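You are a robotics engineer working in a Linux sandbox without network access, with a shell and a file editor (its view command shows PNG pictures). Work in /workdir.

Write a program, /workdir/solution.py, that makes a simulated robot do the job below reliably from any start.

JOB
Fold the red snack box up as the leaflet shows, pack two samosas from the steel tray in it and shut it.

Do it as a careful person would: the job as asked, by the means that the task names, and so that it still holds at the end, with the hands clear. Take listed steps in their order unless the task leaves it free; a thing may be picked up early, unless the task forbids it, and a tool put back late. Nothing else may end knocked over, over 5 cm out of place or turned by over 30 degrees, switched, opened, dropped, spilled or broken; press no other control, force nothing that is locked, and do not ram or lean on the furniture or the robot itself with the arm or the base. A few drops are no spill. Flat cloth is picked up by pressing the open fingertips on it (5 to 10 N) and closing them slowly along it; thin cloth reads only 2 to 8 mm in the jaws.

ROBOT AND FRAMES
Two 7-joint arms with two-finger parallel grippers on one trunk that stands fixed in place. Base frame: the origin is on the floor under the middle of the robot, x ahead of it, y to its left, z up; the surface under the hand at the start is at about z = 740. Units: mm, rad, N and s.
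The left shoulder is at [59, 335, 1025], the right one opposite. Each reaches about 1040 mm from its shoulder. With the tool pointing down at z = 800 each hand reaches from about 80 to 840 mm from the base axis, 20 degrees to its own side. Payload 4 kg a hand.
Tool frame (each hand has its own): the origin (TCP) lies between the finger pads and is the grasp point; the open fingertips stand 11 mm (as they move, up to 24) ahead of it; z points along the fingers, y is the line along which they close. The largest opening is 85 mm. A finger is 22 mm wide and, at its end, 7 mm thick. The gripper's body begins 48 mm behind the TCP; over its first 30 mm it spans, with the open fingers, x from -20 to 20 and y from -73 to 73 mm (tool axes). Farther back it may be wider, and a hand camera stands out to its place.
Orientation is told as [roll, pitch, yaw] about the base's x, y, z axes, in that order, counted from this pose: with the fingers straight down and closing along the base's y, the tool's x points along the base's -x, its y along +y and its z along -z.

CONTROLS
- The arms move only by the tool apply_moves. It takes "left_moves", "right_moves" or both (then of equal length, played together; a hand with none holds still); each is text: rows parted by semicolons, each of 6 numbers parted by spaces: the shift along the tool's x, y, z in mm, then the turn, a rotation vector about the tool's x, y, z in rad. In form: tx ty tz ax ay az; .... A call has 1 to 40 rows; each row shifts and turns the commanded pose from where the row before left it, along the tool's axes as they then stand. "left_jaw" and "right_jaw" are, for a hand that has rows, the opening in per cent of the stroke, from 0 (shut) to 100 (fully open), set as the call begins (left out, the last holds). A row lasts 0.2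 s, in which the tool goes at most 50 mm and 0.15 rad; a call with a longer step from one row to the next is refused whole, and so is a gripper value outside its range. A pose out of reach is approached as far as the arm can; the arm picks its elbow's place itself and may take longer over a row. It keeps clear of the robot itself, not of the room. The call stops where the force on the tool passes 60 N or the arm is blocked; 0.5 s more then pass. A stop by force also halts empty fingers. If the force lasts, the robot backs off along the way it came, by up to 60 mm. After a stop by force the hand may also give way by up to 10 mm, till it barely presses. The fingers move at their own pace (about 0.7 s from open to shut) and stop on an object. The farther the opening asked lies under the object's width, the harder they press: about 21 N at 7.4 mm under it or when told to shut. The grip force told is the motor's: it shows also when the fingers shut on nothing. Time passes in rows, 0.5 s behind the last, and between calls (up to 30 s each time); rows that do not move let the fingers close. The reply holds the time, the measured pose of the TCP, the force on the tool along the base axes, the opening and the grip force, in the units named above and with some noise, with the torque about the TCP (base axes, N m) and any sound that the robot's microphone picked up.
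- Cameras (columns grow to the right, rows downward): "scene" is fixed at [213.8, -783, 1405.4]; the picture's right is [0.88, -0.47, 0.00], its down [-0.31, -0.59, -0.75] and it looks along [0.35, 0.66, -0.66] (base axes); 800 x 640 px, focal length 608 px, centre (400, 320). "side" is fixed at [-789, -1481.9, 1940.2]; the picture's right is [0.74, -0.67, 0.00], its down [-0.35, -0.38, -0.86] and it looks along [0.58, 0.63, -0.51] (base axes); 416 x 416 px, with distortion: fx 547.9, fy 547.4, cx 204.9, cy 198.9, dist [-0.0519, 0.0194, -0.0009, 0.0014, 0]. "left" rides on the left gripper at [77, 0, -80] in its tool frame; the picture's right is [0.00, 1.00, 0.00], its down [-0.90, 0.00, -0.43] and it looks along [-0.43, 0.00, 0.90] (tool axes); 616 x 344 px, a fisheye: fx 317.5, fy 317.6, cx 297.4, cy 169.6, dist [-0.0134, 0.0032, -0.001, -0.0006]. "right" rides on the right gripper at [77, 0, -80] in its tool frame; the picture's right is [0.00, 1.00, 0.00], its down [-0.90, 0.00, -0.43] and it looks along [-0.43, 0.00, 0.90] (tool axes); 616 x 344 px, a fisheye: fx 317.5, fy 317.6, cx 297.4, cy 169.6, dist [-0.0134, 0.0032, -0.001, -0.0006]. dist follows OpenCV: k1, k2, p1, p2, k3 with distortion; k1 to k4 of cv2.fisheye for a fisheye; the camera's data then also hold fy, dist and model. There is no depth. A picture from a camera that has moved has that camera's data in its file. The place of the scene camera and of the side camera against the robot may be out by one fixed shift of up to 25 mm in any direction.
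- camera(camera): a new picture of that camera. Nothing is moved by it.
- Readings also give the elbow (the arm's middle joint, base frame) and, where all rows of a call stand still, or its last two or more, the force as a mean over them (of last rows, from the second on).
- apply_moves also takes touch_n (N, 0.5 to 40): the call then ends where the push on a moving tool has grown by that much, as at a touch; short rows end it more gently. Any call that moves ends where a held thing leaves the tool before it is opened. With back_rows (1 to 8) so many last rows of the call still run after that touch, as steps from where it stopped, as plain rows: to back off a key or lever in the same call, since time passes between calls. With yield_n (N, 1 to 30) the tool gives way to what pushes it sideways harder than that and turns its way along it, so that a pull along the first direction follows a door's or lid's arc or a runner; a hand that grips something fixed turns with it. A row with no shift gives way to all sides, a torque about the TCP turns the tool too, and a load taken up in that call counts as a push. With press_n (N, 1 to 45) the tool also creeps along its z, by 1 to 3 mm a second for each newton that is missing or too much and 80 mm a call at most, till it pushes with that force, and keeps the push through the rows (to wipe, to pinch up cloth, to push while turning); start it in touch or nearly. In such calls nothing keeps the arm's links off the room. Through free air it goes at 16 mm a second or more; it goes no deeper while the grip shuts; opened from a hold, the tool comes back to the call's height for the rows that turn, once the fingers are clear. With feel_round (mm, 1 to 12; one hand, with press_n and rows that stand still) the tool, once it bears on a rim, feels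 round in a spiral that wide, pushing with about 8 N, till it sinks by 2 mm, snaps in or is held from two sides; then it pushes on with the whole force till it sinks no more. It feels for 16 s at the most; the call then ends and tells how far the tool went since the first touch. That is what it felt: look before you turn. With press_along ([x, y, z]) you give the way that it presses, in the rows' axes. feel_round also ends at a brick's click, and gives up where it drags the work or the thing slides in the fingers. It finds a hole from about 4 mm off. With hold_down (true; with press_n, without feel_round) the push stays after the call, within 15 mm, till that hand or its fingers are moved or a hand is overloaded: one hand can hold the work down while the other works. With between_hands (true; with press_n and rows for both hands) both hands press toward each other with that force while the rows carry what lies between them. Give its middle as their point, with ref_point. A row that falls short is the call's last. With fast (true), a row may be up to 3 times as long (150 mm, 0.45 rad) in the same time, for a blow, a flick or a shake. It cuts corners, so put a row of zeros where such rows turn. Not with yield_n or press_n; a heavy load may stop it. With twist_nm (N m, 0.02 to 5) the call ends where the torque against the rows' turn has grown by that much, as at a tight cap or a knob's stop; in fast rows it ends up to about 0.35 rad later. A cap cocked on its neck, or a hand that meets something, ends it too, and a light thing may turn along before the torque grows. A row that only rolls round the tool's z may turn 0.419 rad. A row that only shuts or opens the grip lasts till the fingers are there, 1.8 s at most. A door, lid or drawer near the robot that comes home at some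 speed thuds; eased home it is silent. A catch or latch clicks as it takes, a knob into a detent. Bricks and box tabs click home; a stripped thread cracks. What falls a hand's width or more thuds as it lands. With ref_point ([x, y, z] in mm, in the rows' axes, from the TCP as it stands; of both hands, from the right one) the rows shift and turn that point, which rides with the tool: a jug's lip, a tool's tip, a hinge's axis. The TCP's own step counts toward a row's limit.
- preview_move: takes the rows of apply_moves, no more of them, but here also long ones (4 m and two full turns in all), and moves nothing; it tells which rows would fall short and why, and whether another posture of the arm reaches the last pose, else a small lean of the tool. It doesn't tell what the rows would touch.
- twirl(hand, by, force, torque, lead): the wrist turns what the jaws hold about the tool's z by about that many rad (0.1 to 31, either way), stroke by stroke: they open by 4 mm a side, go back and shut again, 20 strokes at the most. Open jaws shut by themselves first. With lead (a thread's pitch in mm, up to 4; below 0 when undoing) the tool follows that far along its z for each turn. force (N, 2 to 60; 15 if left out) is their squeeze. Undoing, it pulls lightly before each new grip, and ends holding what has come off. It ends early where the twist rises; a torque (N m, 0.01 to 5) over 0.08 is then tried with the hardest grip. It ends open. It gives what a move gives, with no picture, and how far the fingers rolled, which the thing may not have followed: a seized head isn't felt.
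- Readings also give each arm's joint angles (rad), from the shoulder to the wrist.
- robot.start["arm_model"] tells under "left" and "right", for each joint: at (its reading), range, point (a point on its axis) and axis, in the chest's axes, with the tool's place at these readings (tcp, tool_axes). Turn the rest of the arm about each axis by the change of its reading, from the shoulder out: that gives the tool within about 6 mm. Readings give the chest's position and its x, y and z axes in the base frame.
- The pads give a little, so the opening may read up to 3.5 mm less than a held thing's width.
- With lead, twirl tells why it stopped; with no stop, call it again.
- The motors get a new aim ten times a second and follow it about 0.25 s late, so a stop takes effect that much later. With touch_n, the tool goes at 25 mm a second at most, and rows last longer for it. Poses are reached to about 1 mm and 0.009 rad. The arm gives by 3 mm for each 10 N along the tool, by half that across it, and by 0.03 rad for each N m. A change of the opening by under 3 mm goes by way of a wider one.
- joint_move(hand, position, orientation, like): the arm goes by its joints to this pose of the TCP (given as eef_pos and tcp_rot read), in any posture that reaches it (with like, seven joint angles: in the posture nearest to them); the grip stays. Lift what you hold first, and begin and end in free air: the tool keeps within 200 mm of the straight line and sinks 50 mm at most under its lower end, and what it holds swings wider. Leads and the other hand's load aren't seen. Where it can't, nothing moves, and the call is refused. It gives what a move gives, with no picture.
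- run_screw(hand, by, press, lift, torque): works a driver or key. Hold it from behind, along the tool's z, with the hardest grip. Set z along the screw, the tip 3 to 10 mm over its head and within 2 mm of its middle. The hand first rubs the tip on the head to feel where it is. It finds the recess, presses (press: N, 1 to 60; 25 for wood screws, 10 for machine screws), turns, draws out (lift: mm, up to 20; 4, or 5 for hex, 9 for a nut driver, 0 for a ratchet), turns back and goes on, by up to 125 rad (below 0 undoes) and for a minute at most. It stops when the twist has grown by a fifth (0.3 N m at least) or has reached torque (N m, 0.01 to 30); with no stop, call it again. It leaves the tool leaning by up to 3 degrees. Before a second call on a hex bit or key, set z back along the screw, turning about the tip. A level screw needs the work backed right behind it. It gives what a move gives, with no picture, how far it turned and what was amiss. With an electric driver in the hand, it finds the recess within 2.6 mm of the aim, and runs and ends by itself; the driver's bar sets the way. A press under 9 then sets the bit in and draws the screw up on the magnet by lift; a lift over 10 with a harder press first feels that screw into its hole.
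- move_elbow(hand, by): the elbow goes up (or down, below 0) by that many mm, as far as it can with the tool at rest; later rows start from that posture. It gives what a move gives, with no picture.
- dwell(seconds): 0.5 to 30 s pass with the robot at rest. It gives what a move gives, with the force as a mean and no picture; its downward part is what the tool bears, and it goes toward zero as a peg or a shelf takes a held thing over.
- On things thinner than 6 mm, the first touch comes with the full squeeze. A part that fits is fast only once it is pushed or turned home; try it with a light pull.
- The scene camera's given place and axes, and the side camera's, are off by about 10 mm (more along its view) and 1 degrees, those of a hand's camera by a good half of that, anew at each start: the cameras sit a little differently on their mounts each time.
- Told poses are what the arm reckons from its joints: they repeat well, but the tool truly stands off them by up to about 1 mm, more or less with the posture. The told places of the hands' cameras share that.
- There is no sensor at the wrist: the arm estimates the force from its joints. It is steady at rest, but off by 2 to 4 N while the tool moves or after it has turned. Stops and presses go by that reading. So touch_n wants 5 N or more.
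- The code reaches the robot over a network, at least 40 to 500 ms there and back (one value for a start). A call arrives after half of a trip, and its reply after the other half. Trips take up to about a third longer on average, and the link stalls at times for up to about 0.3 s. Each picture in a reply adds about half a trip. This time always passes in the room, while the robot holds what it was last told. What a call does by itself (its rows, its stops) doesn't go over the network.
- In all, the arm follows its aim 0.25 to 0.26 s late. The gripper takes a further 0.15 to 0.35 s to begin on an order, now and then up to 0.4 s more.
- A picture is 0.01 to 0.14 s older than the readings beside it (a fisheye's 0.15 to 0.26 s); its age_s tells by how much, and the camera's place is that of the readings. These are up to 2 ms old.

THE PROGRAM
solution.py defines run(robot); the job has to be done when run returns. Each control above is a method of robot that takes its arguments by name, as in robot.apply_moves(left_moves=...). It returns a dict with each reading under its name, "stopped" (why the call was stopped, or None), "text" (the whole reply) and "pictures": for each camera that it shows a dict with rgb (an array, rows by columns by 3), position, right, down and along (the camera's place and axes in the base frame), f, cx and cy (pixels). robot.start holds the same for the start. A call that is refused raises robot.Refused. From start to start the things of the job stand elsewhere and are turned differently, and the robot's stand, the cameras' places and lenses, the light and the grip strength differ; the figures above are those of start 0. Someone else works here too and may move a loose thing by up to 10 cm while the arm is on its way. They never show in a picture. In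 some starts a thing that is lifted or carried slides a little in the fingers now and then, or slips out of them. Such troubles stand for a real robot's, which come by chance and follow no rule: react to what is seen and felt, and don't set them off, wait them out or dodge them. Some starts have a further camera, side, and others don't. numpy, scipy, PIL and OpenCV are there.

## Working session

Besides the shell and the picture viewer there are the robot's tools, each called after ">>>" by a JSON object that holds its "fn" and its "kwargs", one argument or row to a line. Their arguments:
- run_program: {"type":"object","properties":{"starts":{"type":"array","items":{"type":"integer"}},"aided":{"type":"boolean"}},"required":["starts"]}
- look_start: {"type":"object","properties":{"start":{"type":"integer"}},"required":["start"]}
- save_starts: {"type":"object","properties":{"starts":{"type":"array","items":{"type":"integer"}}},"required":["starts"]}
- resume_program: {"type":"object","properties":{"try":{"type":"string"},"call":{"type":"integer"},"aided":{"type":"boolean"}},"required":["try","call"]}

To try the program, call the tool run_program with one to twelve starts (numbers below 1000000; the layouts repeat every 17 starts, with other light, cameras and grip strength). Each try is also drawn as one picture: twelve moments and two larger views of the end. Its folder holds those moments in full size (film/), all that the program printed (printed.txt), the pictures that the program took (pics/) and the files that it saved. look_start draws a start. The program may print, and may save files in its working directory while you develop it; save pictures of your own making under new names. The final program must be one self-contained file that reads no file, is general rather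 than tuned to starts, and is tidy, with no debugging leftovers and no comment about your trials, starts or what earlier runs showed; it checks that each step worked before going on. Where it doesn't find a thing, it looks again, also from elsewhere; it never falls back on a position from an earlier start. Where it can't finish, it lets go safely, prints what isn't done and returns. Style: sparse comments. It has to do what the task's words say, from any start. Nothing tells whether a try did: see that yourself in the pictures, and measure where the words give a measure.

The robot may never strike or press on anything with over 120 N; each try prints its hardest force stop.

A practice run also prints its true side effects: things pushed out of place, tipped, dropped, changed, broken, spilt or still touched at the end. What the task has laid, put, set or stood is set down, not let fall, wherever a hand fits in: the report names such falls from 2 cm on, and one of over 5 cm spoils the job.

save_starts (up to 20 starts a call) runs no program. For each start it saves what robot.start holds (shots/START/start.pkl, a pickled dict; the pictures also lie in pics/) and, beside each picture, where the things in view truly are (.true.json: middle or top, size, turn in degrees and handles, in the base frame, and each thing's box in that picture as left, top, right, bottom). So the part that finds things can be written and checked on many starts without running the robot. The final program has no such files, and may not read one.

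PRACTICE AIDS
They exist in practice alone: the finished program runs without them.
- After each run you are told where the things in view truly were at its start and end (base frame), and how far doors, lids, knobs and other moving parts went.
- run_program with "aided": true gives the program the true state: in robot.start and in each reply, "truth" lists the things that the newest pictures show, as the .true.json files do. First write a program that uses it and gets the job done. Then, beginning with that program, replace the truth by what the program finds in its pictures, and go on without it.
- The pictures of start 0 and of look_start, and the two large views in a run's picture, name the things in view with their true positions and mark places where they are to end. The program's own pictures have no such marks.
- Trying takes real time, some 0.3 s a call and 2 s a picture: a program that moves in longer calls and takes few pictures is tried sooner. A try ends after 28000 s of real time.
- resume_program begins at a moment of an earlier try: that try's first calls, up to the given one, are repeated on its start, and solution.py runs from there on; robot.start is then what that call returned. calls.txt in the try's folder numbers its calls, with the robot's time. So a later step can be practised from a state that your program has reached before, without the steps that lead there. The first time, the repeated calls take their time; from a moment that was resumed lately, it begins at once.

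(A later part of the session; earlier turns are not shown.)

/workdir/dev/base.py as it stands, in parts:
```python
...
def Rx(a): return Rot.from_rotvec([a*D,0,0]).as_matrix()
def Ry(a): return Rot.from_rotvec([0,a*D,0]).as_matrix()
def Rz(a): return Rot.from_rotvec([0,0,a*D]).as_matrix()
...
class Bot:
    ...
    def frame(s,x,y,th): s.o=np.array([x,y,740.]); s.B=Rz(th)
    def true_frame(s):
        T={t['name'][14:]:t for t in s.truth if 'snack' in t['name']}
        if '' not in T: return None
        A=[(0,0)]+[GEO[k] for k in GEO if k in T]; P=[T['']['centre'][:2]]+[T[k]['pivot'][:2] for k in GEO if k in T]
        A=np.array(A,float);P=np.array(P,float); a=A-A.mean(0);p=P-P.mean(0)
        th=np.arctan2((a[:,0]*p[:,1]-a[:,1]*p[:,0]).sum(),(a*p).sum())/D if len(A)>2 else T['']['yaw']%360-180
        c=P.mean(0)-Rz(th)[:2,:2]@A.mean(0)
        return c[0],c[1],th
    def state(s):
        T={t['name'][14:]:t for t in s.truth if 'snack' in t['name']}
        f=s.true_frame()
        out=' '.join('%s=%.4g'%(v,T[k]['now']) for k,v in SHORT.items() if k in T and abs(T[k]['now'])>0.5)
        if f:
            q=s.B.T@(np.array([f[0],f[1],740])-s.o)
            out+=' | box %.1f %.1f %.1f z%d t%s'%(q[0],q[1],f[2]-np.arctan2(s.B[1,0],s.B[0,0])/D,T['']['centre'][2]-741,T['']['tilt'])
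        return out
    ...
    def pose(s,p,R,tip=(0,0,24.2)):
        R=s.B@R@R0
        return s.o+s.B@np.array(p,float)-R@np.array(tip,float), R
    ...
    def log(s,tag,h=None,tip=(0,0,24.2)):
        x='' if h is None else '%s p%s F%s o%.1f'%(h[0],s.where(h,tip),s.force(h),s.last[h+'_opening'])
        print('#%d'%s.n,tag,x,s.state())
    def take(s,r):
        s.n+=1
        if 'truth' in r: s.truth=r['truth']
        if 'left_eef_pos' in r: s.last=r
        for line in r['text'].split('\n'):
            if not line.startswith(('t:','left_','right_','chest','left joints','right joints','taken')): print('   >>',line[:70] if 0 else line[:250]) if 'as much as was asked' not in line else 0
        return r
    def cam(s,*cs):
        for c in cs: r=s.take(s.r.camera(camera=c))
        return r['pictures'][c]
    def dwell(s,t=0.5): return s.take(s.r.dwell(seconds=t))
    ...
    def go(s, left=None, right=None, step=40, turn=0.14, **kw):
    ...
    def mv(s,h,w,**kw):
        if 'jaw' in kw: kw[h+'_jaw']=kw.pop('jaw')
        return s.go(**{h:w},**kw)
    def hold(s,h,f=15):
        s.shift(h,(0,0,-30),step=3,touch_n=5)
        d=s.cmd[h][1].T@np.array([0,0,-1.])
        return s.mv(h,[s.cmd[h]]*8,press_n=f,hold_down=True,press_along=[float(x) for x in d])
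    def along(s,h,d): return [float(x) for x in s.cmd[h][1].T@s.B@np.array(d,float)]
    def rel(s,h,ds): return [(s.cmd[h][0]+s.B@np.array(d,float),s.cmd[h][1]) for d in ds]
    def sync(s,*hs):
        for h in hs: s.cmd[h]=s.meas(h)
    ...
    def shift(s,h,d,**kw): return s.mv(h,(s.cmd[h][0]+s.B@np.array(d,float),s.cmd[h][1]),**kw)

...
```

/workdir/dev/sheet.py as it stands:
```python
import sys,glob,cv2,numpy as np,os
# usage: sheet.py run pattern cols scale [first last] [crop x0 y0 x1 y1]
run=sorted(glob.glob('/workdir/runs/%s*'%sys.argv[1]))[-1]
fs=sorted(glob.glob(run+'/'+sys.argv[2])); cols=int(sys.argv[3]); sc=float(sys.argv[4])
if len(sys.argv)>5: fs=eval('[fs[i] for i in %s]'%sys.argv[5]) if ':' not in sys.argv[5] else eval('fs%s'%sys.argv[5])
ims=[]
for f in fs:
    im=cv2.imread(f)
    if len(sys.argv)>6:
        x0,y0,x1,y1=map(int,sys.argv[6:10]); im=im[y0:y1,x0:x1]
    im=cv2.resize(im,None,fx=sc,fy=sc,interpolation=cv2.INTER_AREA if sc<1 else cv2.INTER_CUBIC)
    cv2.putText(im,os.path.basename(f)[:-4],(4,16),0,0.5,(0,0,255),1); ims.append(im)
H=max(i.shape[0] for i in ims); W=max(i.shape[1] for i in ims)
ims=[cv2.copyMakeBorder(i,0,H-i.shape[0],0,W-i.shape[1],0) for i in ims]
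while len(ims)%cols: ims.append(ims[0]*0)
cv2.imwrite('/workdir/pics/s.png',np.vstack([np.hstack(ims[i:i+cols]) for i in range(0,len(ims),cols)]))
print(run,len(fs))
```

>>> {"fn": "run_program", "kwargs": {
  "starts": [14],
  "aided": true
}}

```text
start 14: the program ran to its end; ended at 91 s after 31 calls; force stops 0; side effects: none; picture: runs/012_start14/film.png
truly, at the start (base frame, mm): red snack box middle [411.0, -46.0, 741.0], turned -178.0 degrees; samosa middle [455.0, 287.0, 753.0], turned -8.0 degrees; red snack box inside top [411.0, -48.0, 743.0], turned -178.0 degrees; samosa middle [484.0, 365.0, 753.0], turned 152.0 degrees; steel tray middle [471.0, 327.0, 745.0], turned -20.0 degrees; red snack box left back ear middle [536.0, -157.0, 741.0], turned to 0.0 degrees (shut 90.0, open 0.0); red baby t-shirt middle [723.0, 417.0, 760.0], its own corners (two of the hem, then the upper outer ends) [[679.0, 438.0, 741.0], [711.0, 435.0, 742.0], [661.0, 448.0, 743.0], [754.0, 363.0, 741.0]], the middle of its top edge [730.0, 486.0, 742.0], 28% lying open; red snack box left side middle [533.0, -42.0, 741.0], turned to 0.0 degrees (shut 90.0, open 0.0); leaflet middle [742.0, -67.0, 873.0], turned -87.0 degrees; red snack box back wall middle [415.0, -162.0, 741.0], turned to -0.0 degrees (shut 90.0, open 0.0); red snack box left lid wing middle [530.0, -273.0, 741.0], turned to 0.0 degrees (shut 90.0, open 0.0); red snack box lid middle [419.0, -273.0, 741.0], turned to 0.0 degrees (shut 90.0, open 0.0); red snack box left front ear middle [528.0, 76.0, 741.0], turned to -0.0 degrees (shut 90.0, open 0.0); red snack box right back ear middle [294.0, -165.0, 741.0], turned to 0.0 degrees (shut 90.0, open 0.0); red snack box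 front wall middle [408.0, 70.0, 741.0], turned to -0.0 degrees (shut 90.0, open 0.0); red snack box inner wall middle [406.0, 126.0, 741.0], turned to 0.0 degrees (shut 90.0, open 0.0)
truly, at the end (base frame, mm): red snack box middle [432.0, -45.0, 742.0], turned -179.0 degrees; samosa middle [455.0, 287.0, 753.0], turned -8.0 degrees; red snack box inside top [432.0, -47.0, 743.0], turned -179.0 degrees; samosa middle [484.0, 365.0, 753.0], turned 152.0 degrees; red snack box left side middle [552.0, -44.0, 747.0], turned to 12.2 degrees (shut 90.0, open 0.0); red snack box right side middle [311.0, -47.0, 742.0], turned to 0.1 degrees (shut 90.0, open 0.0); red snack box left front ear middle [551.0, 74.0, 747.0], turned to -0.0 degrees (shut 90.0, open 0.0); red snack box left back ear middle [554.0, -159.0, 747.0], turned to -0.0 degrees (shut 90.0, open 0.0); red snack box right back ear middle [313.0, -163.0, 742.0], turned to 0.0 degrees (shut 90.0, open 0.0); red snack box right front ear middle [309.0, 70.0, 742.0], turned to -0.0 degrees (shut 90.0, open 0.0); red snack box front wall middle [430.0, 71.0, 742.0], turned to -0.0 degrees (shut 90.0, open 0.0); red snack box back wall middle [433.0, -162.0, 742.0], turned to 0.0 degrees (shut 90.0, open 0.0); leaflet middle [742.0, -67.0, 873.0], turned -87.0 degrees; red snack box wall top middle [430.0, 99.0, 742.0], turned to -0.0 degrees (shut 90.0, open 0.0); red snack box inner wall middle [429.0, 126.0, 742.0], turned to -0.0 degrees (shut 90.0, open 0.0); red snack box right lid wing middle [324.0, -278.0, 742.0], turned to 0.0 degrees (shut 90.0, open 0.0)
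truly, parts that move: red snack box left back ear turns from 90 (shut) to 0 (open) degrees: 0 at the start, 0 to 0 on the way, -0 at the end; red snack box left side turns from 90 (shut) to 0 (open) degrees: 0 at the start, 0 to 12.3 on the way, 12.2 at the end; red snack box back wall turns from 90 (shut) to 0 (open) degrees: -0 at the start, -1.8 to -0 on the way, 0 at the end; red snack box left lid wing turns from 90 (shut) to 0 (open) degrees: 0 at the start, 0 to 0.5 on the way, 0.5 at the end; red snack box lid turns from 90 (shut) to 0 (open) degrees: 0 at the start, 0 to 0 on the way, -0 at the end; red snack box left front ear turns from 90 (shut) to 0 (open) degrees: -0 at the start, -0 to -0 on the way, -0 at the end; red snack box right back ear turns from 90 (shut) to 0 (open) degrees: 0 at the start, -0.1 to 0 on the way, 0 at the end; red snack box front wall turns from 90 (shut) to 0 (open) degrees: -0 at the start, -0.1 to -0 on the way, -0 at the end
2 -0.2 0.0 z0 t0
#6 press l[150.8   2.    2.5] F[13.9 -0.4 -1.5] r[-148.8    0.1   -0.1] F[-16.1   2.2   1.4] Sf=1.4 | box 1.2 0.8 0.5 z1 t0
#7 3 l[150.7   1.7   6.1] F[14.7  0.9 -1.3] r[-148.8    0.7    1.5] F[-15.    2.4  -2. ] Sf=1.6 Sn=0.9 | box 1.0 0.6 0.5 z3 t1
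#8 6 l[150.5   1.7   8.5] F[15.   0.6  0.3] r[-149.2   -0.1    4.4] F[-14.6   2.8  -2.7] Sf=1.7 Sn=1.3 B=-0.9 | box 1.0 0.4 0.5 z6 t1
#9 9 l[150.5   1.9  11.7] F[15.3 -0.3 -0.6] r[-148.6    0.3    7.1] F[-15.5   2.2  -0.9] Sf=2.4 Sn=2 B=-1.2 | box 1.0 1.0 0.3 z8 t1
#10 12 l[150.8   2.   14.1] F[16.3  0.6 -0.5] r[-148.3   -0.2    9. ] F[-17.3   2.4  -2. ] Sf=2.9 Sn=2.4 B=-1.4 | box 1.2 0.8 0.5 z10 t1
#11 16 l[150.5   2.1  17.3] F[16.9 -0.4 -0.5] r[-148.2    0.2   12.3] F[-16.5   1.5  -1.2] Sf=4.1 Sn=3.7 B=-1.7 | box 1.2 0.8 0.5 z12 t1
#12 20 l[150.7   2.6  20.9] F[17.4  0.2 -0.2] r[-147.4    0.1   15. ] F[-15.9   1.1  -1.6] Sf=7 Sn=6.5 B=-1.7 | box 1.8 1.3 0.6 z13 t1
#13 25 l[150.2   2.4  25.2] F[17.6  1.  -1.1] r[-146.6    0.2   19.4] F[-17.5   2.7  -2.1] Sf=11.2 Sn=10.7 B=-1.8 | box 2.0 0.7 0.5 z14 t1
#14 30 l[136.    0.2  26.9] F[-1.9  1.3  0.2] r[-135.     0.4   24.6] F[1.6 2.1 1.2] Sf=12.3 | box 20.2 -0.4 -0.9 z1 t0
#15 push 45 l[127.1  -0.4  25.2] F[ 1.   0.6 -0.7] r[-127.2    0.5   25.2] F[-1.8  1.6  1.3] Sf=12.2 | box 20.4 -0.4 -1.0 z1 t0
#16    off  Sf=12.2 | box 20.4 -0.4 -1.0 z1 t0
#17 push 60 l[116.8  -0.3  25.3] F[-0.4  1.5  0.3] r[-117.2    0.4   25.5] F[-3.3  1.6 -1.2] Sf=12.2 | box 20.4 -0.4 -1.0 z1 t0
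#18    off  Sf=12.2 | box 20.4 -0.4 -1.0 z1 t0
#19 push 75 l[109.1  -0.2  25.7] F[ 0.9 -0.5  0. ] r[-109.3   -0.4   25.6] F[-1.2  1.  -0.1] Sf=12.2 | box 20.4 -0.4 -1.0 z1 t0
#20    off  Sf=12.2 | box 20.4 -0.4 -1.0 z1 t0
#21 push 90 l[102.7  -0.4  24.9] F[ 0.   1.1 -0.6] r[-102.9    0.3   25.5] F[-1.7 -0.   1.4] Sf=12.2 | box 20.4 -0.4 -1.0 z1 t0
#22    off  Sf=12.2 | box 20.4 -0.4 -1.0 z1 t0
#23 push 105 l[89.7  0.2 25.9] F[-0.1 -0.5 -0.2] r[-89.5   0.3  25.4] F[-2.4  2.6  0.7] Sf=12.2 | box 20.4 -0.4 -1.0 z1 t0
#24    off  Sf=12.2 | box 20.4 -0.4 -1.0 z1 t0
#25 push 120 l[78.3  0.  25.1] F[-0.2  1.2 -0.3] r[-78.3   0.1  25.3] F[-1.6  0.9  1. ] Sf=12.2 | box 20.4 -0.4 -1.0 z1 t0
#26    off  Sf=12.2 | box 20.4 -0.4 -1.0 z1 t0
#27 push 135 l[66.6  0.  25.1] F[ 0.7 -0.  -0.4] r[-67.1   0.6  24.9] F[-2.   1.7 -0.7] Sf=12.2 | box 20.4 -0.4 -1.0 z1 t0
#28    off  Sf=12.2 | box 20.4 -0.4 -1.0 z1 t0
#29 10s  Sf=12.2 | box 20.4 -0.4 -1.0 z1 t0
#30 40s  Sf=12.2 | box 20.4 -0.4 -1.0 z1 t0
```

```bash
cd /workdir; head -8 $(ls -d runs/* | tail -1)/printed.txt
```

```text
#2 above l[157.9  19.7   8.6] F[-0.3  1.3 -0.3] r[-158.9  -20.     8. ] F[-1.2  3.   0.3]  | box -0.2 -0.2 0.0 z0 t0
#5 down l[158.3   0.   -0.2] F[-1.3  1.3  0.2] r[-157.7    0.7   -0.3] F[0.2 2.4 2.3]  | box -0.2 -0.2 0.0 z0 t0
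#6 press l[150.8   2.    2.5] F[13.9 -0.4 -1.5] r[-148.8    0.1   -0.1] F[-16.1   2.2   1.4] Sf=1.4 | box 1.2 0.8 0.5 z1 t0
#7 3 l[150.7   1.7   6.1] F[14.7  0.9 -1.3] r[-148.8    0.7    1.5] F[-15.    2.4  -2. ] Sf=1.6 Sn=0.9 | box 1.0 0.6 0.5 z3 t1
#8 6 l[150.5   1.7   8.5] F[15.   0.6  0.3] r[-149.2   -0.1    4.4] F[-14.6   2.8  -2.7] Sf=1.7 Sn=1.3 B=-0.9 | box 1.0 0.4 0.5 z6 t1
#9 9 l[150.5   1.9  11.7] F[15.3 -0.3 -0.6] r[-148.6    0.3    7.1] F[-15.5   2.2  -0.9] Sf=2.4 Sn=2 B=-1.2 | box 1.0 1.0 0.3 z8 t1
#10 12 l[150.8   2.   14.1] F[16.3  0.6 -0.5] r[-148.3   -0.2    9. ] F[-17.3   2.4  -2. ] Sf=2.9 Sn=2.4 B=-1.4 | box 1.2 0.8 0.5 z10 t1
#11 16 l[150.5   2.1  17.3] F[16.9 -0.4 -0.5] r[-148.2    0.2   12.3] F[-16.5   1.5  -1.2] Sf=4.1 Sn=3.7 B=-1.7 | box 1.2 0.8 0.5 z12 t1
```

```bash
cd /workdir && cat > dev/t1.py <<'EOF'
def main(robot):
    b=Bot(robot); b.frame(411.4,-45.6,1.8)
    RL=Rx(-20)@Ry(20); I=np.eye(3)
    b.go(left=b.pose((50,40,100),RL),right=b.pose((-165,0,100),I),left_jaw=0,right_jaw=100)
    b.go(left=b.pose((50,40,15),RL))
    b.hold(L,40); b.log('hold',L)
    b.cam('scene')
    R=Ry(-3)@Rz(90); tip=(0,42.5,11)
    b.go(right=b.pose((-150,0,30),R,tip)); b.sync(Rr)
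    b.go(right=b.pose((-150,0,6),R,tip))
    b.shift(Rr,(0,0,-20),step=1,touch_n=6); b.log('touch',Rr,tip)
    b.cam('scene')
    b.shift(Rr,(4.5+6,0,0.5)); b.log('press',Rr,tip)
    a0=0
    for a in (3,6,9,12,16,20,25,30,35):
        b.shift(Rr,(49*(np.cos(a0*D)-np.cos(a*D)),0,49*(np.sin(a*D)-np.sin(a0*D)))); a0=a; b.log('%d'%a,Rr,tip)
    b.shift(Rr,(-25,0,0)); b.log('off',Rr,tip); b.log('',L)
    if 'Sn' not in b.state():
        R=Rz(90)
        b.go(right=b.pose((-158,0,30),R),right_jaw=0); b.sync(Rr); b.frame(*b.true_frame())
        b.go(right=b.pose((-156,0,6),R))
        b.shift(Rr,(0,0,-20),step=1,touch_n=6)
        b.shift(Rr,(10,0,0.5)); b.log('press',Rr)
        b.mv(Rr,b.rel(Rr,[(0,0,0)]*3+[(49*(1-np.cos(a*D)),0,2+49*np.sin(a*D)) for a in (2,5,9,13,17,21,25)]),press_n=18,press_along=b.along(Rr,(1,0,0))); b.log('lift',Rr)
        b.shift(Rr,(-35,0,0)); b.log('off',Rr)
EOF
cat dev/base.py dev/t1.py > solution.py
```

```text
(no output)
```

>>> {"fn": "run_program", "kwargs": {
  "starts": [14],
  "aided": true
}}

```text
start 14: the program ran to its end; ended at 34 s after 26 calls; force stops 0; side effects: snack box is still touched; picture: runs/013_start14/film.png
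truly, at the start (base frame, mm): red snack box middle [411.0, -46.0, 741.0], turned -178.0 degrees; samosa middle [455.0, 287.0, 753.0], turned -8.0 degrees; red snack box inside top [411.0, -48.0, 743.0], turned -178.0 degrees; samosa middle [484.0, 365.0, 753.0], turned 152.0 degrees; steel tray middle [471.0, 327.0, 745.0], turned -20.0 degrees; red snack box left back ear middle [536.0, -157.0, 741.0], turned to 0.0 degrees (shut 90.0, open 0.0); red baby t-shirt middle [723.0, 417.0, 760.0], its own corners (two of the hem, then the upper outer ends) [[679.0, 438.0, 741.0], [711.0, 435.0, 742.0], [661.0, 448.0, 743.0], [754.0, 363.0, 741.0]], the middle of its top edge [730.0, 486.0, 742.0], 28% lying open; red snack box left side middle [533.0, -42.0, 741.0], turned to 0.0 degrees (shut 90.0, open 0.0); leaflet middle [742.0, -67.0, 873.0], turned -87.0 degrees; red snack box back wall middle [415.0, -162.0, 741.0], turned to -0.0 degrees (shut 90.0, open 0.0); red snack box left lid wing middle [530.0, -273.0, 741.0], turned to 0.0 degrees (shut 90.0, open 0.0); red snack box lid middle [419.0, -273.0, 741.0], turned to 0.0 degrees (shut 90.0, open 0.0); red snack box left front ear middle [528.0, 76.0, 741.0], turned to -0.0 degrees (shut 90.0, open 0.0); red snack box right back ear middle [294.0, -165.0, 741.0], turned to 0.0 degrees (shut 90.0, open 0.0); red snack box front wall middle [408.0, 70.0, 741.0], turned to -0.0 degrees (shut 90.0, open 0.0); red snack box inner wall middle [406.0, 126.0, 741.0], turned to 0.0 degrees (shut 90.0, open 0.0)
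truly, at the end (base frame, mm): red snack box middle [414.0, -48.0, 741.0], turned -178.0 degrees; samosa middle [455.0, 287.0, 753.0], turned -8.0 degrees; red snack box inside top [414.0, -49.0, 743.0], turned -178.0 degrees; samosa middle [484.0, 365.0, 753.0], turned 152.0 degrees; red snack box right side middle [293.0, -52.0, 741.0], turned to -0.0 degrees (shut 90.0, open 0.0); red snack box left side middle [535.0, -44.0, 741.0], turned to 0.1 degrees (shut 90.0, open 0.0); red snack box front wall middle [410.0, 69.0, 742.0], turned to 0.0 degrees (shut 90.0, open 0.0); red snack box left front ear middle [531.0, 74.0, 742.0], turned to 0.0 degrees (shut 90.0, open 0.0); red snack box wall top middle [409.0, 96.0, 742.0], turned to -0.0 degrees (shut 90.0, open 0.0); red snack box right back ear middle [297.0, -167.0, 742.0], turned to 0.1 degrees (shut 90.0, open 0.0); red snack box right front ear middle [289.0, 66.0, 742.0], turned to 0.1 degrees (shut 90.0, open 0.0); red snack box inner wall middle [408.0, 124.0, 742.0], turned to -0.0 degrees (shut 90.0, open 0.0); red snack box back wall middle [418.0, -164.0, 741.0], turned to 0.1 degrees (shut 90.0, open 0.0); red snack box left back ear middle [539.0, -159.0, 742.0], turned to 0.0 degrees (shut 90.0, open 0.0); red snack box right lid wing middle [311.0, -282.0, 742.0], turned to -0.0 degrees (shut 90.0, open 0.0); red snack box lid middle [422.0, -275.0, 742.0], turned to -0.1 degrees (shut 90.0, open 0.0)
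truly, parts that move: red snack box left back ear turns from 90 (shut) to 0 (open) degrees: 0 at the start, 0 to 0 on the way, 0 at the end; red snack box left side turns from 90 (shut) to 0 (open) degrees: 0 at the start, 0 to 0.1 on the way, 0.1 at the end; red snack box back wall turns from 90 (shut) to 0 (open) degrees: -0 at the start, -0 to 0.1 on the way, 0.1 at the end; red snack box left lid wing turns from 90 (shut) to 0 (open) degrees: 0 at the start, 0 to 0 on the way, 0 at the end; red snack box lid turns from 90 (shut) to 0 (open) degrees: 0 at the start, -0.1 to 0 on the way, -0.1 at the end; red snack box left front ear turns from 90 (shut) to 0 (open) degrees: -0 at the start, -0 to -0 on the way, 0 at the end; red snack box right back ear turns from 90 (shut) to 0 (open) degrees: 0 at the start, 0 to 0.1 on the way, 0.1 at the end; red snack box front wall turns from 90 (shut) to 0 (open) degrees: -0 at the start, -0 to -0 on the way, 0 at the end
#4 hold l p[50.2 40.   6.1] F[-10.2   9.1  39.4] o0.0  | box 0.4 -0.2 0.0 z0 t0
#8 touch r p[-149.2   -0.1   -0.2] F[-0.6 -1.3  2. ] o85.0  | box 0.4 -0.6 0.0 z0 t0
#10 press r p[-143.    -0.7    0.4] F[-10.2  -1.9   2.6] o85.0  | box 1.8 -1.3 0.0 z0 t0
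#11 3 r p[-142.8   -0.4    2. ] F[-9.7 -2.1 -0.3] o85.0 Sn=1.6 | box 1.8 -1.3 0.0 z0 t0
#12 6 r p[-142.7   -0.7    4.6] F[-7.5 -2.  -2.5] o85.0 Sn=4.6 | box 1.8 -1.5 0.0 z0 t0
#13 9 r p[-142.2   -0.8    6.9] F[-8.   0.1 -2.4] o85.0 Sn=7.4 | box 1.9 -1.7 0.2 z0 t0
#14 12 r p[-141.5   -1.2    8.9] F[-8.8 -0.6 -3.4] o85.0 Sn=9.4 | box 2.3 -1.9 0.2 z0 t0
#15 16 r p[-137.1    0.2   13.7] F[-1.2 -0.2  1. ] o85.0  | box 2.3 -1.9 0.2 z0 t0
#16 20 r p[-135.7    0.2   17.3] F[-2.1 -0.9  0.8] o85.0  | box 2.3 -1.9 0.2 z0 t0
#17 25 r p[-134.1   -0.4   21.3] F[-1.5 -0.2  1. ] o85.0  | box 2.3 -1.9 0.2 z0 t0
#18 30 r p[-132.5    0.9   24.7] F[-2.4  0.1 -1. ] o85.0  | box 2.3 -1.9 0.2 z0 t0
#19 35 r p[-129.7   -0.7   29.2] F[-2.3  0.1  0.2] o85.0  | box 2.5 -1.9 0.2 z0 t0
#20 off r p[-155.2   -0.3   28.8] F[ 0.9 -0.   1.2] o85.0  | box 2.5 -1.9 0.2 z0 t0
#20  l p[52.6 38.2  5.9] F[-6.8  7.5 40. ] o0.0  | box 2.5 -1.9 0.2 z0 t0
#24 press r p[-148.    -0.4    2.2] F[-6.6 -1.6  2.8] o0.0  | box 0.2 -0.2 -0.0 z0 t0
#25 lift r p[-108.    -0.4   22.8] F[-0.9 -1.1 -1.7] o0.0  | box 0.2 -0.2 -0.0 z0 t0
#26 off r p[-142.8   -0.3   23.4] F[ 0.9  0.1 -0.8] o0.0  | box 0.2 -0.2 -0.0 z0 t0
```

```bash
cd /workdir && python3 - <<'EOF'
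s=open('dev/base.py').read()
s=s.replace("""    def hold(s,h,f=15):
        s.shift(h,(0,0,-30),step=3,touch_n=5)
        d=s.cmd[h][1].T@np.array([0,0,-1.])
        return s.mv(h,[s.cmd[h]]*8,press_n=f,hold_down=True,press_along=[float(x) for x in d])""","""    def hold(s,h,f=15,bias=(0,0)):
        s.shift(h,(0,0,-30),step=3,touch_n=5)
        return s.mv(h,s.rel(h,[(0,0,0)]*4+[(*bias,0)]*5),press_n=f,hold_down=True,press_along=s.along(h,(0,0,-1)))""")
open('dev/base.py','w').write(s)
EOF
cat > dev/t1.py <<'EOF'
def main(robot):
    b=Bot(robot); b.frame(411.4,-45.6,1.8)
    RL=Rx(-20)@Ry(-20); I=np.eye(3)
    b.go(left=b.pose((50,20,100),RL),right=b.pose((-165,0,100),I),left_jaw=0,right_jaw=100)
    b.go(left=b.pose((50,20,15),RL))
    b.hold(L,40,(-12,5)); b.log('hold',L)
    R=Ry(-3)@Rz(90); tip=(0,42.5,11)
    b.go(right=b.pose((-150,0,30),R,tip)); b.sync(Rr)
    b.go(right=b.pose((-150,0,6),R,tip))
    b.shift(Rr,(0,0,-20),step=1,touch_n=6); b.log('touch',Rr,tip)
    b.shift(Rr,(4.5+14,0,0)); b.log('press',Rr,tip)
    a0=0
    for a in (3,6,9,12,15,18,22,26,30,35):
        b.shift(Rr,(49*(np.cos(a0*D)-np.cos(a*D))-(2 if a>18 else 0),0,49*(np.sin(a*D)-np.sin(a0*D)))); a0=a; b.log('%d'%a,Rr,tip)
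    b.shift(Rr,(-35,0,0)); b.log('off',Rr,tip); b.log('',L)
    R=Rz(90)
    b.go(right=b.pose((-165,0,30),R),right_jaw=0); b.sync(Rr)
    b.go(right=b.pose((-165,0,3),R))
    for a in (45,60,75,90,105,120,135):
        h=15 if a<50 else 25
        if a==45: b.mv(Rr,b.pose((-140,0,3),R))
        b.mv(Rr,b.pose((-96.5-(h-1.5)/np.tan(a*D)-9 if a<=90 else -96.5-49*np.cos(a*D)-7,0,h),R),step=4); b.log('push %d'%a,Rr)
        b.mv(Rr,b.pose((-155,0,15),R),step=8); b.log('   off')
    b.dwell(10); b.log('10s',Rr)
    b.dwell(30); b.log('40s',Rr)
    b.cam('scene')
EOF
cat dev/base.py dev/t1.py > solution.py
```

```text
(no output)
```

>>> {"fn": "run_program", "kwargs": {
  "starts": [14],
  "aided": true
}}

```text
start 14: the program ran to its end; ended at 108 s after 39 calls; force stops 1, the hardest at 60 N; side effects: snack box is still touched; picture: runs/014_start14/film.png
truly, at the start (base frame, mm): red snack box middle [411.0, -46.0, 741.0], turned -178.0 degrees; samosa middle [455.0, 287.0, 753.0], turned -8.0 degrees; red snack box inside top [411.0, -48.0, 743.0], turned -178.0 degrees; samosa middle [484.0, 365.0, 753.0], turned 152.0 degrees; steel tray middle [471.0, 327.0, 745.0], turned -20.0 degrees; red snack box left back ear middle [536.0, -157.0, 741.0], turned to 0.0 degrees (shut 90.0, open 0.0); red baby t-shirt middle [723.0, 417.0, 760.0], its own corners (two of the hem, then the upper outer ends) [[679.0, 438.0, 741.0], [711.0, 435.0, 742.0], [661.0, 448.0, 743.0], [754.0, 363.0, 741.0]], the middle of its top edge [730.0, 486.0, 742.0], 28% lying open; red snack box left side middle [533.0, -42.0, 741.0], turned to 0.0 degrees (shut 90.0, open 0.0); leaflet middle [742.0, -67.0, 873.0], turned -87.0 degrees; red snack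 box back wall middle [415.0, -162.0, 741.0], turned to -0.0 degrees (shut 90.0, open 0.0); red snack box left lid wing middle [530.0, -273.0, 741.0], turned to 0.0 degrees (shut 90.0, open 0.0); red snack box lid middle [419.0, -273.0, 741.0], turned to 0.0 degrees (shut 90.0, open 0.0); red snack box left front ear middle [528.0, 76.0, 741.0], turned to -0.0 degrees (shut 90.0, open 0.0); red snack box right back ear middle [294.0, -165.0, 741.0], turned to 0.0 degrees (shut 90.0, open 0.0); red snack box front wall middle [408.0, 70.0, 741.0], turned to -0.0 degrees (shut 90.0, open 0.0); red snack box inner wall middle [406.0, 126.0, 741.0], turned to 0.0 degrees (shut 90.0, open 0.0)
truly, at the end (base frame, mm): red snack box middle [422.0, -50.0, 741.0], turned -178.0 degrees; samosa middle [455.0, 287.0, 753.0], turned -8.0 degrees; red snack box inside top [422.0, -52.0, 743.0], turned -178.0 degrees; samosa middle [484.0, 365.0, 753.0], turned 152.0 degrees; red snack box right side middle [301.0, -55.0, 746.0], turned to 11.2 degrees (shut 90.0, open 0.0); red snack box front wall middle [417.0, 66.0, 742.0], turned to 0.1 degrees (shut 90.0, open 0.0); red snack box left side middle [543.0, -46.0, 742.0], turned to 0.2 degrees (shut 90.0, open 0.0); red snack box wall top middle [416.0, 94.0, 742.0], turned to -0.0 degrees (shut 90.0, open 0.0); red snack box left front ear middle [538.0, 72.0, 742.0], turned to 0.2 degrees (shut 90.0, open 0.0); red snack box right front ear middle [297.0, 62.0, 746.0], turned to -0.0 degrees (shut 90.0, open 0.0); red snack box right back ear middle [306.0, -171.0, 746.0], turned to 0.0 degrees (shut 90.0, open 0.0); red snack box inner wall middle [415.0, 121.0, 742.0], turned to -0.0 degrees (shut 90.0, open 0.0); red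 snack box back wall middle [426.0, -167.0, 741.0], turned to 0.0 degrees (shut 90.0, open 0.0); red snack box left back ear middle [547.0, -161.0, 742.0], turned to 0.2 degrees (shut 90.0, open 0.0); red snack box right lid wing middle [320.0, -285.0, 742.0], turned to 0.0 degrees (shut 90.0, open 0.0); red snack box lid middle [431.0, -278.0, 741.0], turned to -0.0 degrees (shut 90.0, open 0.0)
truly, parts that move: red snack box left back ear turns from 90 (shut) to 0 (open) degrees: 0 at the start, 0 to 0.2 on the way, 0.2 at the end; red snack box left side turns from 90 (shut) to 0 (open) degrees: 0 at the start, 0 to 0.2 on the way, 0.2 at the end; red snack box back wall turns from 90 (shut) to 0 (open) degrees: -0 at the start, -0 to 0.1 on the way, 0 at the end; red snack box left lid wing turns from 90 (shut) to 0 (open) degrees: 0 at the start, 0 to 0 on the way, 0 at the end; red snack box lid turns from 90 (shut) to 0 (open) degrees: 0 at the start, -0.1 to 0 on the way, -0 at the end; red snack box left front ear turns from 90 (shut) to 0 (open) degrees: -0 at the start, -0 to 0.3 on the way, 0.2 at the end; red snack box right back ear turns from 90 (shut) to 0 (open) degrees: 0 at the start, 0 to 0.1 on the way, 0 at the end; red snack box front wall turns from 90 (shut) to 0 (open) degrees: -0 at the start, -0 to 0.2 on the way, 0.1 at the end
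] o85.8 Sn=21.2 | box 0.4 -0.8 0.2 z0 t0
#16 26 r p[-138.8    0.5   21.6] F[-17.2  -0.8   1.5] o85.8 Sn=26.2 | box 0.4 -0.8 0.2 z0 t0
#17 30 r p[-137.7    0.7   24.2] F[-14.4  -0.   -1.3] o85.8 Sn=29.4 | box 0.4 -0.8 0.2 z0 t0
#18 35 r p[-132.1    0.9   27.5] F[-7.6  0.4 -0.9] o85.0 Sn=8.7 | box 0.4 -0.8 0.2 z0 t0
#19 off r p[-165.     0.2   27.4] F[-0.3  0.8  0.1] o85.0 Sn=8.7 | box 0.4 -0.8 0.2 z0 t0
#19  l p[50.3 19.9  6.1] F[10.4 -0.6 41.1] o0.0 Sn=8.7 | box 0.4 -0.8 0.2 z0 t0
   >> stops so far: 1, the hardest at 60 N
   >> stopped in row 5 (left hand): the force on the tool passed its limit at 60 N (the readings are from after the stop); the commanded pose is now the measured one
#23 push 45 r p[-149.2   -1.7    7.5] F[-1.5  1.8  0.5] o0.0 Sn=11.4 | box 8.8 0.1 0.6 z0 t0
   >> stops so far: 1, the hardest at 60 N
#24    off  Sn=11.3 | box 9.4 -0.9 0.6 z0 t0
   >> stops so far: 1, the hardest at 60 N
#25 push 60 r p[-119.5    0.1   25.3] F[-2.7  1.3  0.6] o0.0 Sn=11.3 | box 9.4 -0.9 0.6 z0 t0
   >> stops so far: 1, the hardest at 60 N
#26    off  Sn=11.3 | box 9.4 -0.9 0.6 z0 t0
   >> stops so far: 1, the hardest at 60 N
#27 push 75 r p[-111.5   -0.3   24.5] F[-2.5  1.2 -0.6] o0.0 Sn=11.3 | box 9.4 -0.9 0.6 z0 t0
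   >> stops so far: 1, the hardest at 60 N
#28    off  Sn=11.3 | box 9.4 -0.9 0.6 z0 t0
   >> stops so far: 1, the hardest at 60 N
#29 push 90 r p[-106.    -0.9   24.7] F[-2.8  1.4 -3. ] o0.0 Sn=11.3 | box 9.4 -0.9 0.6 z0 t0
   >> stops so far: 1, the hardest at 60 N
#30    off  Sn=11.3 | box 9.4 -0.9 0.6 z0 t0
   >> stops so far: 1, the hardest at 60 N
#31 push 105 r p[-92.9   0.   25.3] F[-6.1  1.6  0.1] o0.0 Sn=11.3 | box 10.2 -0.9 0.5 z0 t0
   >> stops so far: 1, the hardest at 60 N
#32    off  Sn=11.3 | box 10.0 -0.9 0.5 z0 t0
   >> stops so far: 1, the hardest at 60 N
#33 push 120 r p[-84.3   0.8  25.8] F[-14.2   0.2  -1.2] o0.0 Sn=11.3 | box 12.2 -1.2 0.3 z0 t0
   >> stops so far: 1, the hardest at 60 N
#34    off  Sn=11.3 | box 10.1 -2.5 0.5 z0 t0
   >> stops so far: 1, the hardest at 60 N
#35 push 135 r p[-76.5   2.   27.2] F[-18.5   3.1   0.7] o0.0 Sn=11.2 | box 14.7 -2.5 0.2 z0 t0
   >> stops so far: 1, the hardest at 60 N
#36    off  Sn=11.2 | box 10.5 -4.9 0.6 z0 t0
   >> stops so far: 1, the hardest at 60 N
#37 10s r p[-154.6   -0.5   17. ] F[-0.9  2.5 -1.3] o0.0 Sn=11.2 | box 10.2 -5.1 0.5 z0 t0
   >> stops so far: 1, the hardest at 60 N
#38 40s r p[-154.6   -0.5   17. ] F[-0.4  1.7 -0.9] o0.0 Sn=11.2 | box 10.0 -5.1 0.3 z0 t0
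```

```bash
cd /workdir; head -12 $(ls -d runs/* | tail -1)/printed.txt; python3 dev/sheet.py 014 'film/*.png' 3 0.6 '[4,5,6,7,8,11]'
```

```text
#4 hold l p[50.  20.1  6.2] F[ 9.8  0.8 41.1] o0.0  | box -0.0 -0.6 0.2 z0 t0
#7 touch r p[-150.2    0.6    0.1] F[-2.1 -0.2  0.9] o85.0  | box -0.2 -0.6 0.0 z0 t0
#8 press r p[-144.7    0.9    0.1] F[-24.2   1.2   4.1] o85.8  | box -0.2 -0.6 0.0 z0 t0
#9 3 r p[-144.6    0.9    1.6] F[-25.    0.9   0.9] o85.8 Sn=1.6 | box -0.2 -0.6 0.0 z0 t0
#10 6 r p[-144.2    0.5    3.8] F[-24.    0.8  -0.7] o85.8 Sn=4.5 | box -0.0 -0.6 0.2 z0 t0
#11 9 r p[-143.9    0.8    6.4] F[-23.7   1.2  -1.6] o85.8 Sn=7.4 | box 0.2 -0.6 0.2 z0 t0
#12 12 r p[-143.3    0.7    8.9] F[-23.6   2.1  -1.6] o85.8 Sn=10.4 | box 0.2 -0.6 0.2 z0 t0
#13 15 r p[-142.7    0.8   11.4] F[-24.6   1.2  -2. ] o85.8 Sn=13.4 | box 0.4 -0.6 0.0 z0 t0
#14 18 r p[-141.8    0.6   14.3] F[-23.5   1.1  -1. ] o85.8 Sn=17.1 | box 0.4 -0.8 0.2 z0 t0
#15 22 r p[-140.7    0.6   17.7] F[-21.2  -0.5   0.2] o85.8 Sn=21.2 | box 0.4 -0.8 0.2 z0 t0
#16 26 r p[-138.8    0.5   21.6] F[-17.2  -0.8   1.5] o85.8 Sn=26.2 | box 0.4 -0.8 0.2 z0 t0
#17 30 r p[-137.7    0.7   24.2] F[-14.4  -0.   -1.3] o85.8 Sn=29.4 | box 0.4 -0.8 0.2 z0 t0
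/workdir/runs/014_start14 6
```

View /workdir/pics/s.png

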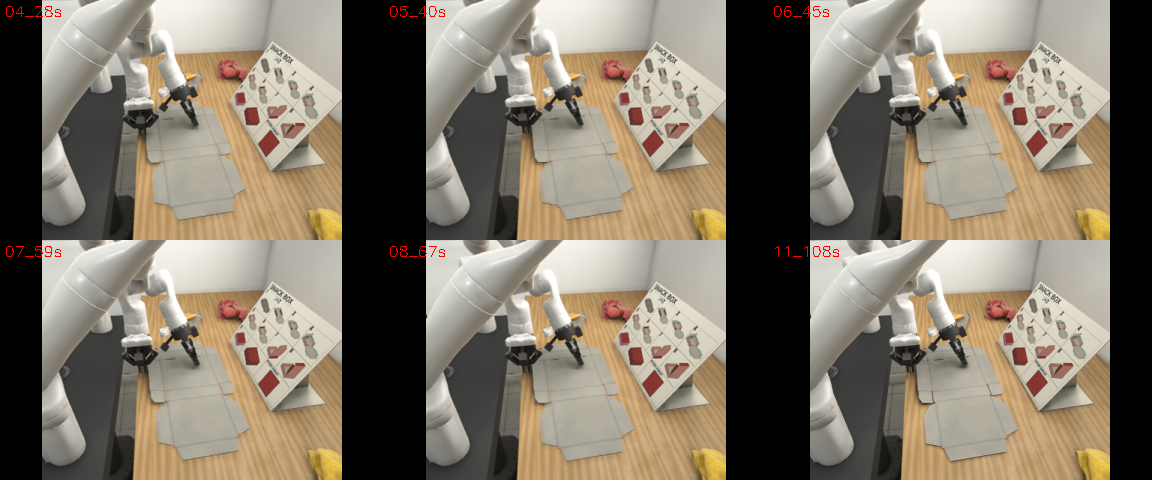

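```bash
cd /workdir && sed -i "s/'left joints','right joints','taken')/'left joints','right joints','taken','stops so far')/" dev/base.py && cat > dev/t1.py <<'EOF'
def main(robot):
    b=Bot(robot); b.frame(411.4,-45.6,1.8)
    RL=Rx(-30)@Ry(20)@Rz(-90); I=np.eye(3)
    b.go(left=b.pose((40,40,100),RL),right=b.pose((-165,0,100),I),left_jaw=0,right_jaw=100)
    b.go(left=b.pose((40,40,15),RL))
    b.hold(L,38,(-12,5)); b.log('hold',L)
    R=Ry(-3)@Rz(90); tip=(0,42.5,11)
    b.go(right=b.pose((-150,0,30),R,tip)); b.sync(Rr)
    b.go(right=b.pose((-150,0,6),R,tip))
    b.shift(Rr,(0,0,-20),step=1,touch_n=6)
    b.shift(Rr,(4.5+13,0,0)); b.log('press',Rr,tip)
    arc=lambda a:(49*(1-np.cos(a*D)),0,49*np.sin(a*D))
    b.mv(Rr,b.rel(Rr,[arc(a) for a in range(4,41,4)])); b.log('lift',Rr,tip)
    b.shift(Rr,(-35,0,0)); b.log('off',Rr,tip)
    R=Ry(-25)@Rz(90)
    b.go(right=b.pose((-175,0,30),R),right_jaw=0); b.sync(Rr)
    tip=(0,-7,24.2)
    def at(a,r=40,pre=0):
        return b.pose((-96.5-r*np.cos(a*D)-(1.5-pre)*np.sin(a*D),0,1.5+r*np.sin(a*D)-(1.5-pre)*np.cos(a*D)),R,tip)
    b.go(right=b.pose((-160,0,8),R,tip))
    a0=12
    for a in (60,90,105,120,135,150):
        b.mv(Rr,[at(k,pre=2) for k in list(range(a0,a,8))+[a]]); b.log('push %d'%a,Rr,tip)
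        a0=a-45
        b.mv(Rr,[at(k) for k in range(a,a0,-8)]); b.log('   off')
    b.dwell(10); b.log('10s',Rr)
    b.dwell(30); b.log('40s',Rr)
    b.cam('scene')
EOF
cat dev/base.py dev/t1.py > solution.py
```

```text
(no output)
```

>>> {"fn": "run_program", "kwargs": {
  "starts": [14],
  "aided": true
}}

```text
start 14: the program ran to its end; ended at 88 s after 27 calls; force stops 0; side effects: snack box is still touched; snack box right side is still touched; picture: runs/015_start14/film.png
truly, at the start (base frame, mm): red snack box middle [411.0, -46.0, 741.0], turned -178.0 degrees; samosa middle [455.0, 287.0, 753.0], turned -8.0 degrees; red snack box inside top [411.0, -48.0, 743.0], turned -178.0 degrees; samosa middle [484.0, 365.0, 753.0], turned 152.0 degrees; steel tray middle [471.0, 327.0, 745.0], turned -20.0 degrees; red snack box left back ear middle [536.0, -157.0, 741.0], turned to 0.0 degrees (shut 90.0, open 0.0); red baby t-shirt middle [723.0, 417.0, 760.0], its own corners (two of the hem, then the upper outer ends) [[679.0, 438.0, 741.0], [711.0, 435.0, 742.0], [661.0, 448.0, 743.0], [754.0, 363.0, 741.0]], the middle of its top edge [730.0, 486.0, 742.0], 28% lying open; red snack box left side middle [533.0, -42.0, 741.0], turned to 0.0 degrees (shut 90.0, open 0.0); leaflet middle [742.0, -67.0, 873.0], turned -87.0 degrees; red snack box back wall middle [415.0, -162.0, 741.0], turned to -0.0 degrees (shut 90.0, open 0.0); red snack box left lid wing middle [530.0, -273.0, 741.0], turned to 0.0 degrees (shut 90.0, open 0.0); red snack box lid middle [419.0, -273.0, 741.0], turned to 0.0 degrees (shut 90.0, open 0.0); red snack box left front ear middle [528.0, 76.0, 741.0], turned to -0.0 degrees (shut 90.0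, open 0.0); red snack box right back ear middle [294.0, -165.0, 741.0], turned to 0.0 degrees (shut 90.0, open 0.0); red snack box front wall middle [408.0, 70.0, 741.0], turned to -0.0 degrees (shut 90.0, open 0.0); red snack box inner wall middle [406.0, 126.0, 741.0], turned to 0.0 degrees (shut 90.0, open 0.0)
truly, at the end (base frame, mm): red snack box middle [411.0, -46.0, 741.0], turned -178.0 degrees; samosa middle [455.0, 287.0, 753.0], turned -8.0 degrees; red snack box inside top [411.0, -47.0, 743.0], turned -178.0 degrees; samosa middle [484.0, 365.0, 753.0], turned 152.0 degrees; red snack box right side middle [322.0, -49.0, 765.0], turned to 107.4 degrees (shut 90.0, open 0.0); red snack box front wall middle [407.0, 71.0, 742.0], turned to 0.1 degrees (shut 90.0, open 0.0); red snack box left side middle [532.0, -41.0, 741.0], turned to 0.1 degrees (shut 90.0, open 0.0); red snack box left front ear middle [527.0, 76.0, 742.0], turned to 0.0 degrees (shut 90.0, open 0.0); red snack box wall top middle [406.0, 98.0, 742.0], turned to -0.0 degrees (shut 90.0, open 0.0); red snack box right back ear middle [324.0, -165.0, 765.0], turned to -4.6 degrees (shut 90.0, open 0.0); red snack box right front ear middle [315.0, 68.0, 766.0], turned to -4.6 degrees (shut 90.0, open 0.0); red snack box inner wall middle [404.0, 126.0, 742.0], turned to -0.0 degrees (shut 90.0, open 0.0); red snack box back wall middle [416.0, -162.0, 741.0], turned to 0.0 degrees (shut 90.0, open 0.0); red snack box left back ear middle [536.0, -157.0, 742.0], turned to 0.1 degrees (shut 90.0, open 0.0); red snack box right lid wing middle [309.0, -280.0, 742.0], turned to -0.0 degrees (shut 90.0, open 0.0); red snack box lid middle [420.0, -273.0, 742.0], turned to -0.0 degrees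 (shut 90.0, open 0.0)
truly, parts that move: red snack box left back ear turns from 90 (shut) to 0 (open) degrees: 0 at the start, 0 to 0.1 on the way, 0.1 at the end; red snack box left side turns from 90 (shut) to 0 (open) degrees: 0 at the start, 0 to 0.1 on the way, 0.1 at the end; red snack box back wall turns from 90 (shut) to 0 (open) degrees: -0 at the start, -0 to 0.1 on the way, 0 at the end; red snack box left lid wing turns from 90 (shut) to 0 (open) degrees: 0 at the start, 0 to 0 on the way, 0 at the end; red snack box lid turns from 90 (shut) to 0 (open) degrees: 0 at the start, -0.1 to 0 on the way, -0 at the end; red snack box left front ear turns from 90 (shut) to 0 (open) degrees: -0 at the start, -0 to -0 on the way, 0 at the end; red snack box right back ear turns from 90 (shut) to 0 (open) degrees: 0 at the start, -14.4 to 0 on the way, -4.6 at the end; red snack box front wall turns from 90 (shut) to 0 (open) degrees: -0 at the start, -0 to 0.1 on the way, 0.1 at the end
#4 hold l p[39.9 39.9  7.9] F[ 6.6 -1.9 39.4] o0.0  | box 0.2 -0.2 0.2 z0 t0
#8 press r p[-144.8    0.3   -0. ] F[-20.6  -2.5   2.7] o85.8  | box -0.2 -0.2 0.0 z0 t0
#9 lift r p[-130.7    0.1   33.2] F[-17.9  -3.3   5.3] o85.8 Sn=43 | box 0.2 -0.0 0.3 z0 t0
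#10 off r p[-156.7    0.1   30.7] F[-1.2  0.9 -0.8] o85.0 Sn=16.6 | box 0.2 -0.0 0.3 z0 t0
#13 push 60 r p[-119.4   -0.    37.4] F[-11.1  -1.8   1.2] o0.0 Sn=58.6 | box 0.2 -0.0 0.3 z0 t0
#14    off  Sn=22.1 | box 0.2 -0.0 0.3 z0 t0
#15 push 90 r p[-97.6   0.2  44.7] F[-9.1 -2.6  6.1] o0.0 Sn=87.5 | box 0.2 -0.0 0.3 z0 t0
#16    off  Sn=52.3 | box 0.2 -0.0 0.3 z0 t0
#17 push 105 r p[-86.7   0.6  42.8] F[-6.4 -0.6  6.3] o0.0 Sn=102.5 | box 0.2 -0.0 0.3 z0 t0
#18    off  Sn=67.8 | box 0.2 -0.0 0.3 z0 t0
#19 push 120 r p[-77.2  -0.   37.7] F[-6.4 -1.   1.9] o0.0 Sn=117.2 | box 0.2 -0.0 0.3 z0 t0
#20    off  Sn=82.5 | box 0.2 -0.0 0.3 z0 t0
#21 push 135 r p[-68.1   0.1  30.5] F[-4.8  2.   2.5] o0.0 Sn=133.9 | box 0.2 -0.0 0.3 z0 t0
#22    off  Sn=95.4 | box 0.2 -0.0 0.3 z0 t0
#23 push 150 r p[-63.9  -0.1  26.1] F[-9.  -2.1 11.9] o0.0 Sn=142.4 Efn=-14.5 Ebn=-14.4 | box 0.2 -0.0 0.3 z0 t0
#24    off  Sn=107 Efn=-4.7 Ebn=-4.6 | box 0.2 -0.0 0.3 z0 t0
#25 10s r p[-91.3  -0.7  36.9] F[-2.9 -2.3 -3.3] o0.0 Sn=107.1 Efn=-4.6 Ebn=-4.6 | box 0.0 0.0 0.3 z0 t0
#26 40s r p[-91.4  -0.6  36.9] F[-2.4 -1.1 -3.7] o0.0 Sn=107.4 Efn=-4.6 Ebn=-4.6 | box 0.0 0.0 0.3 z0 t0
```

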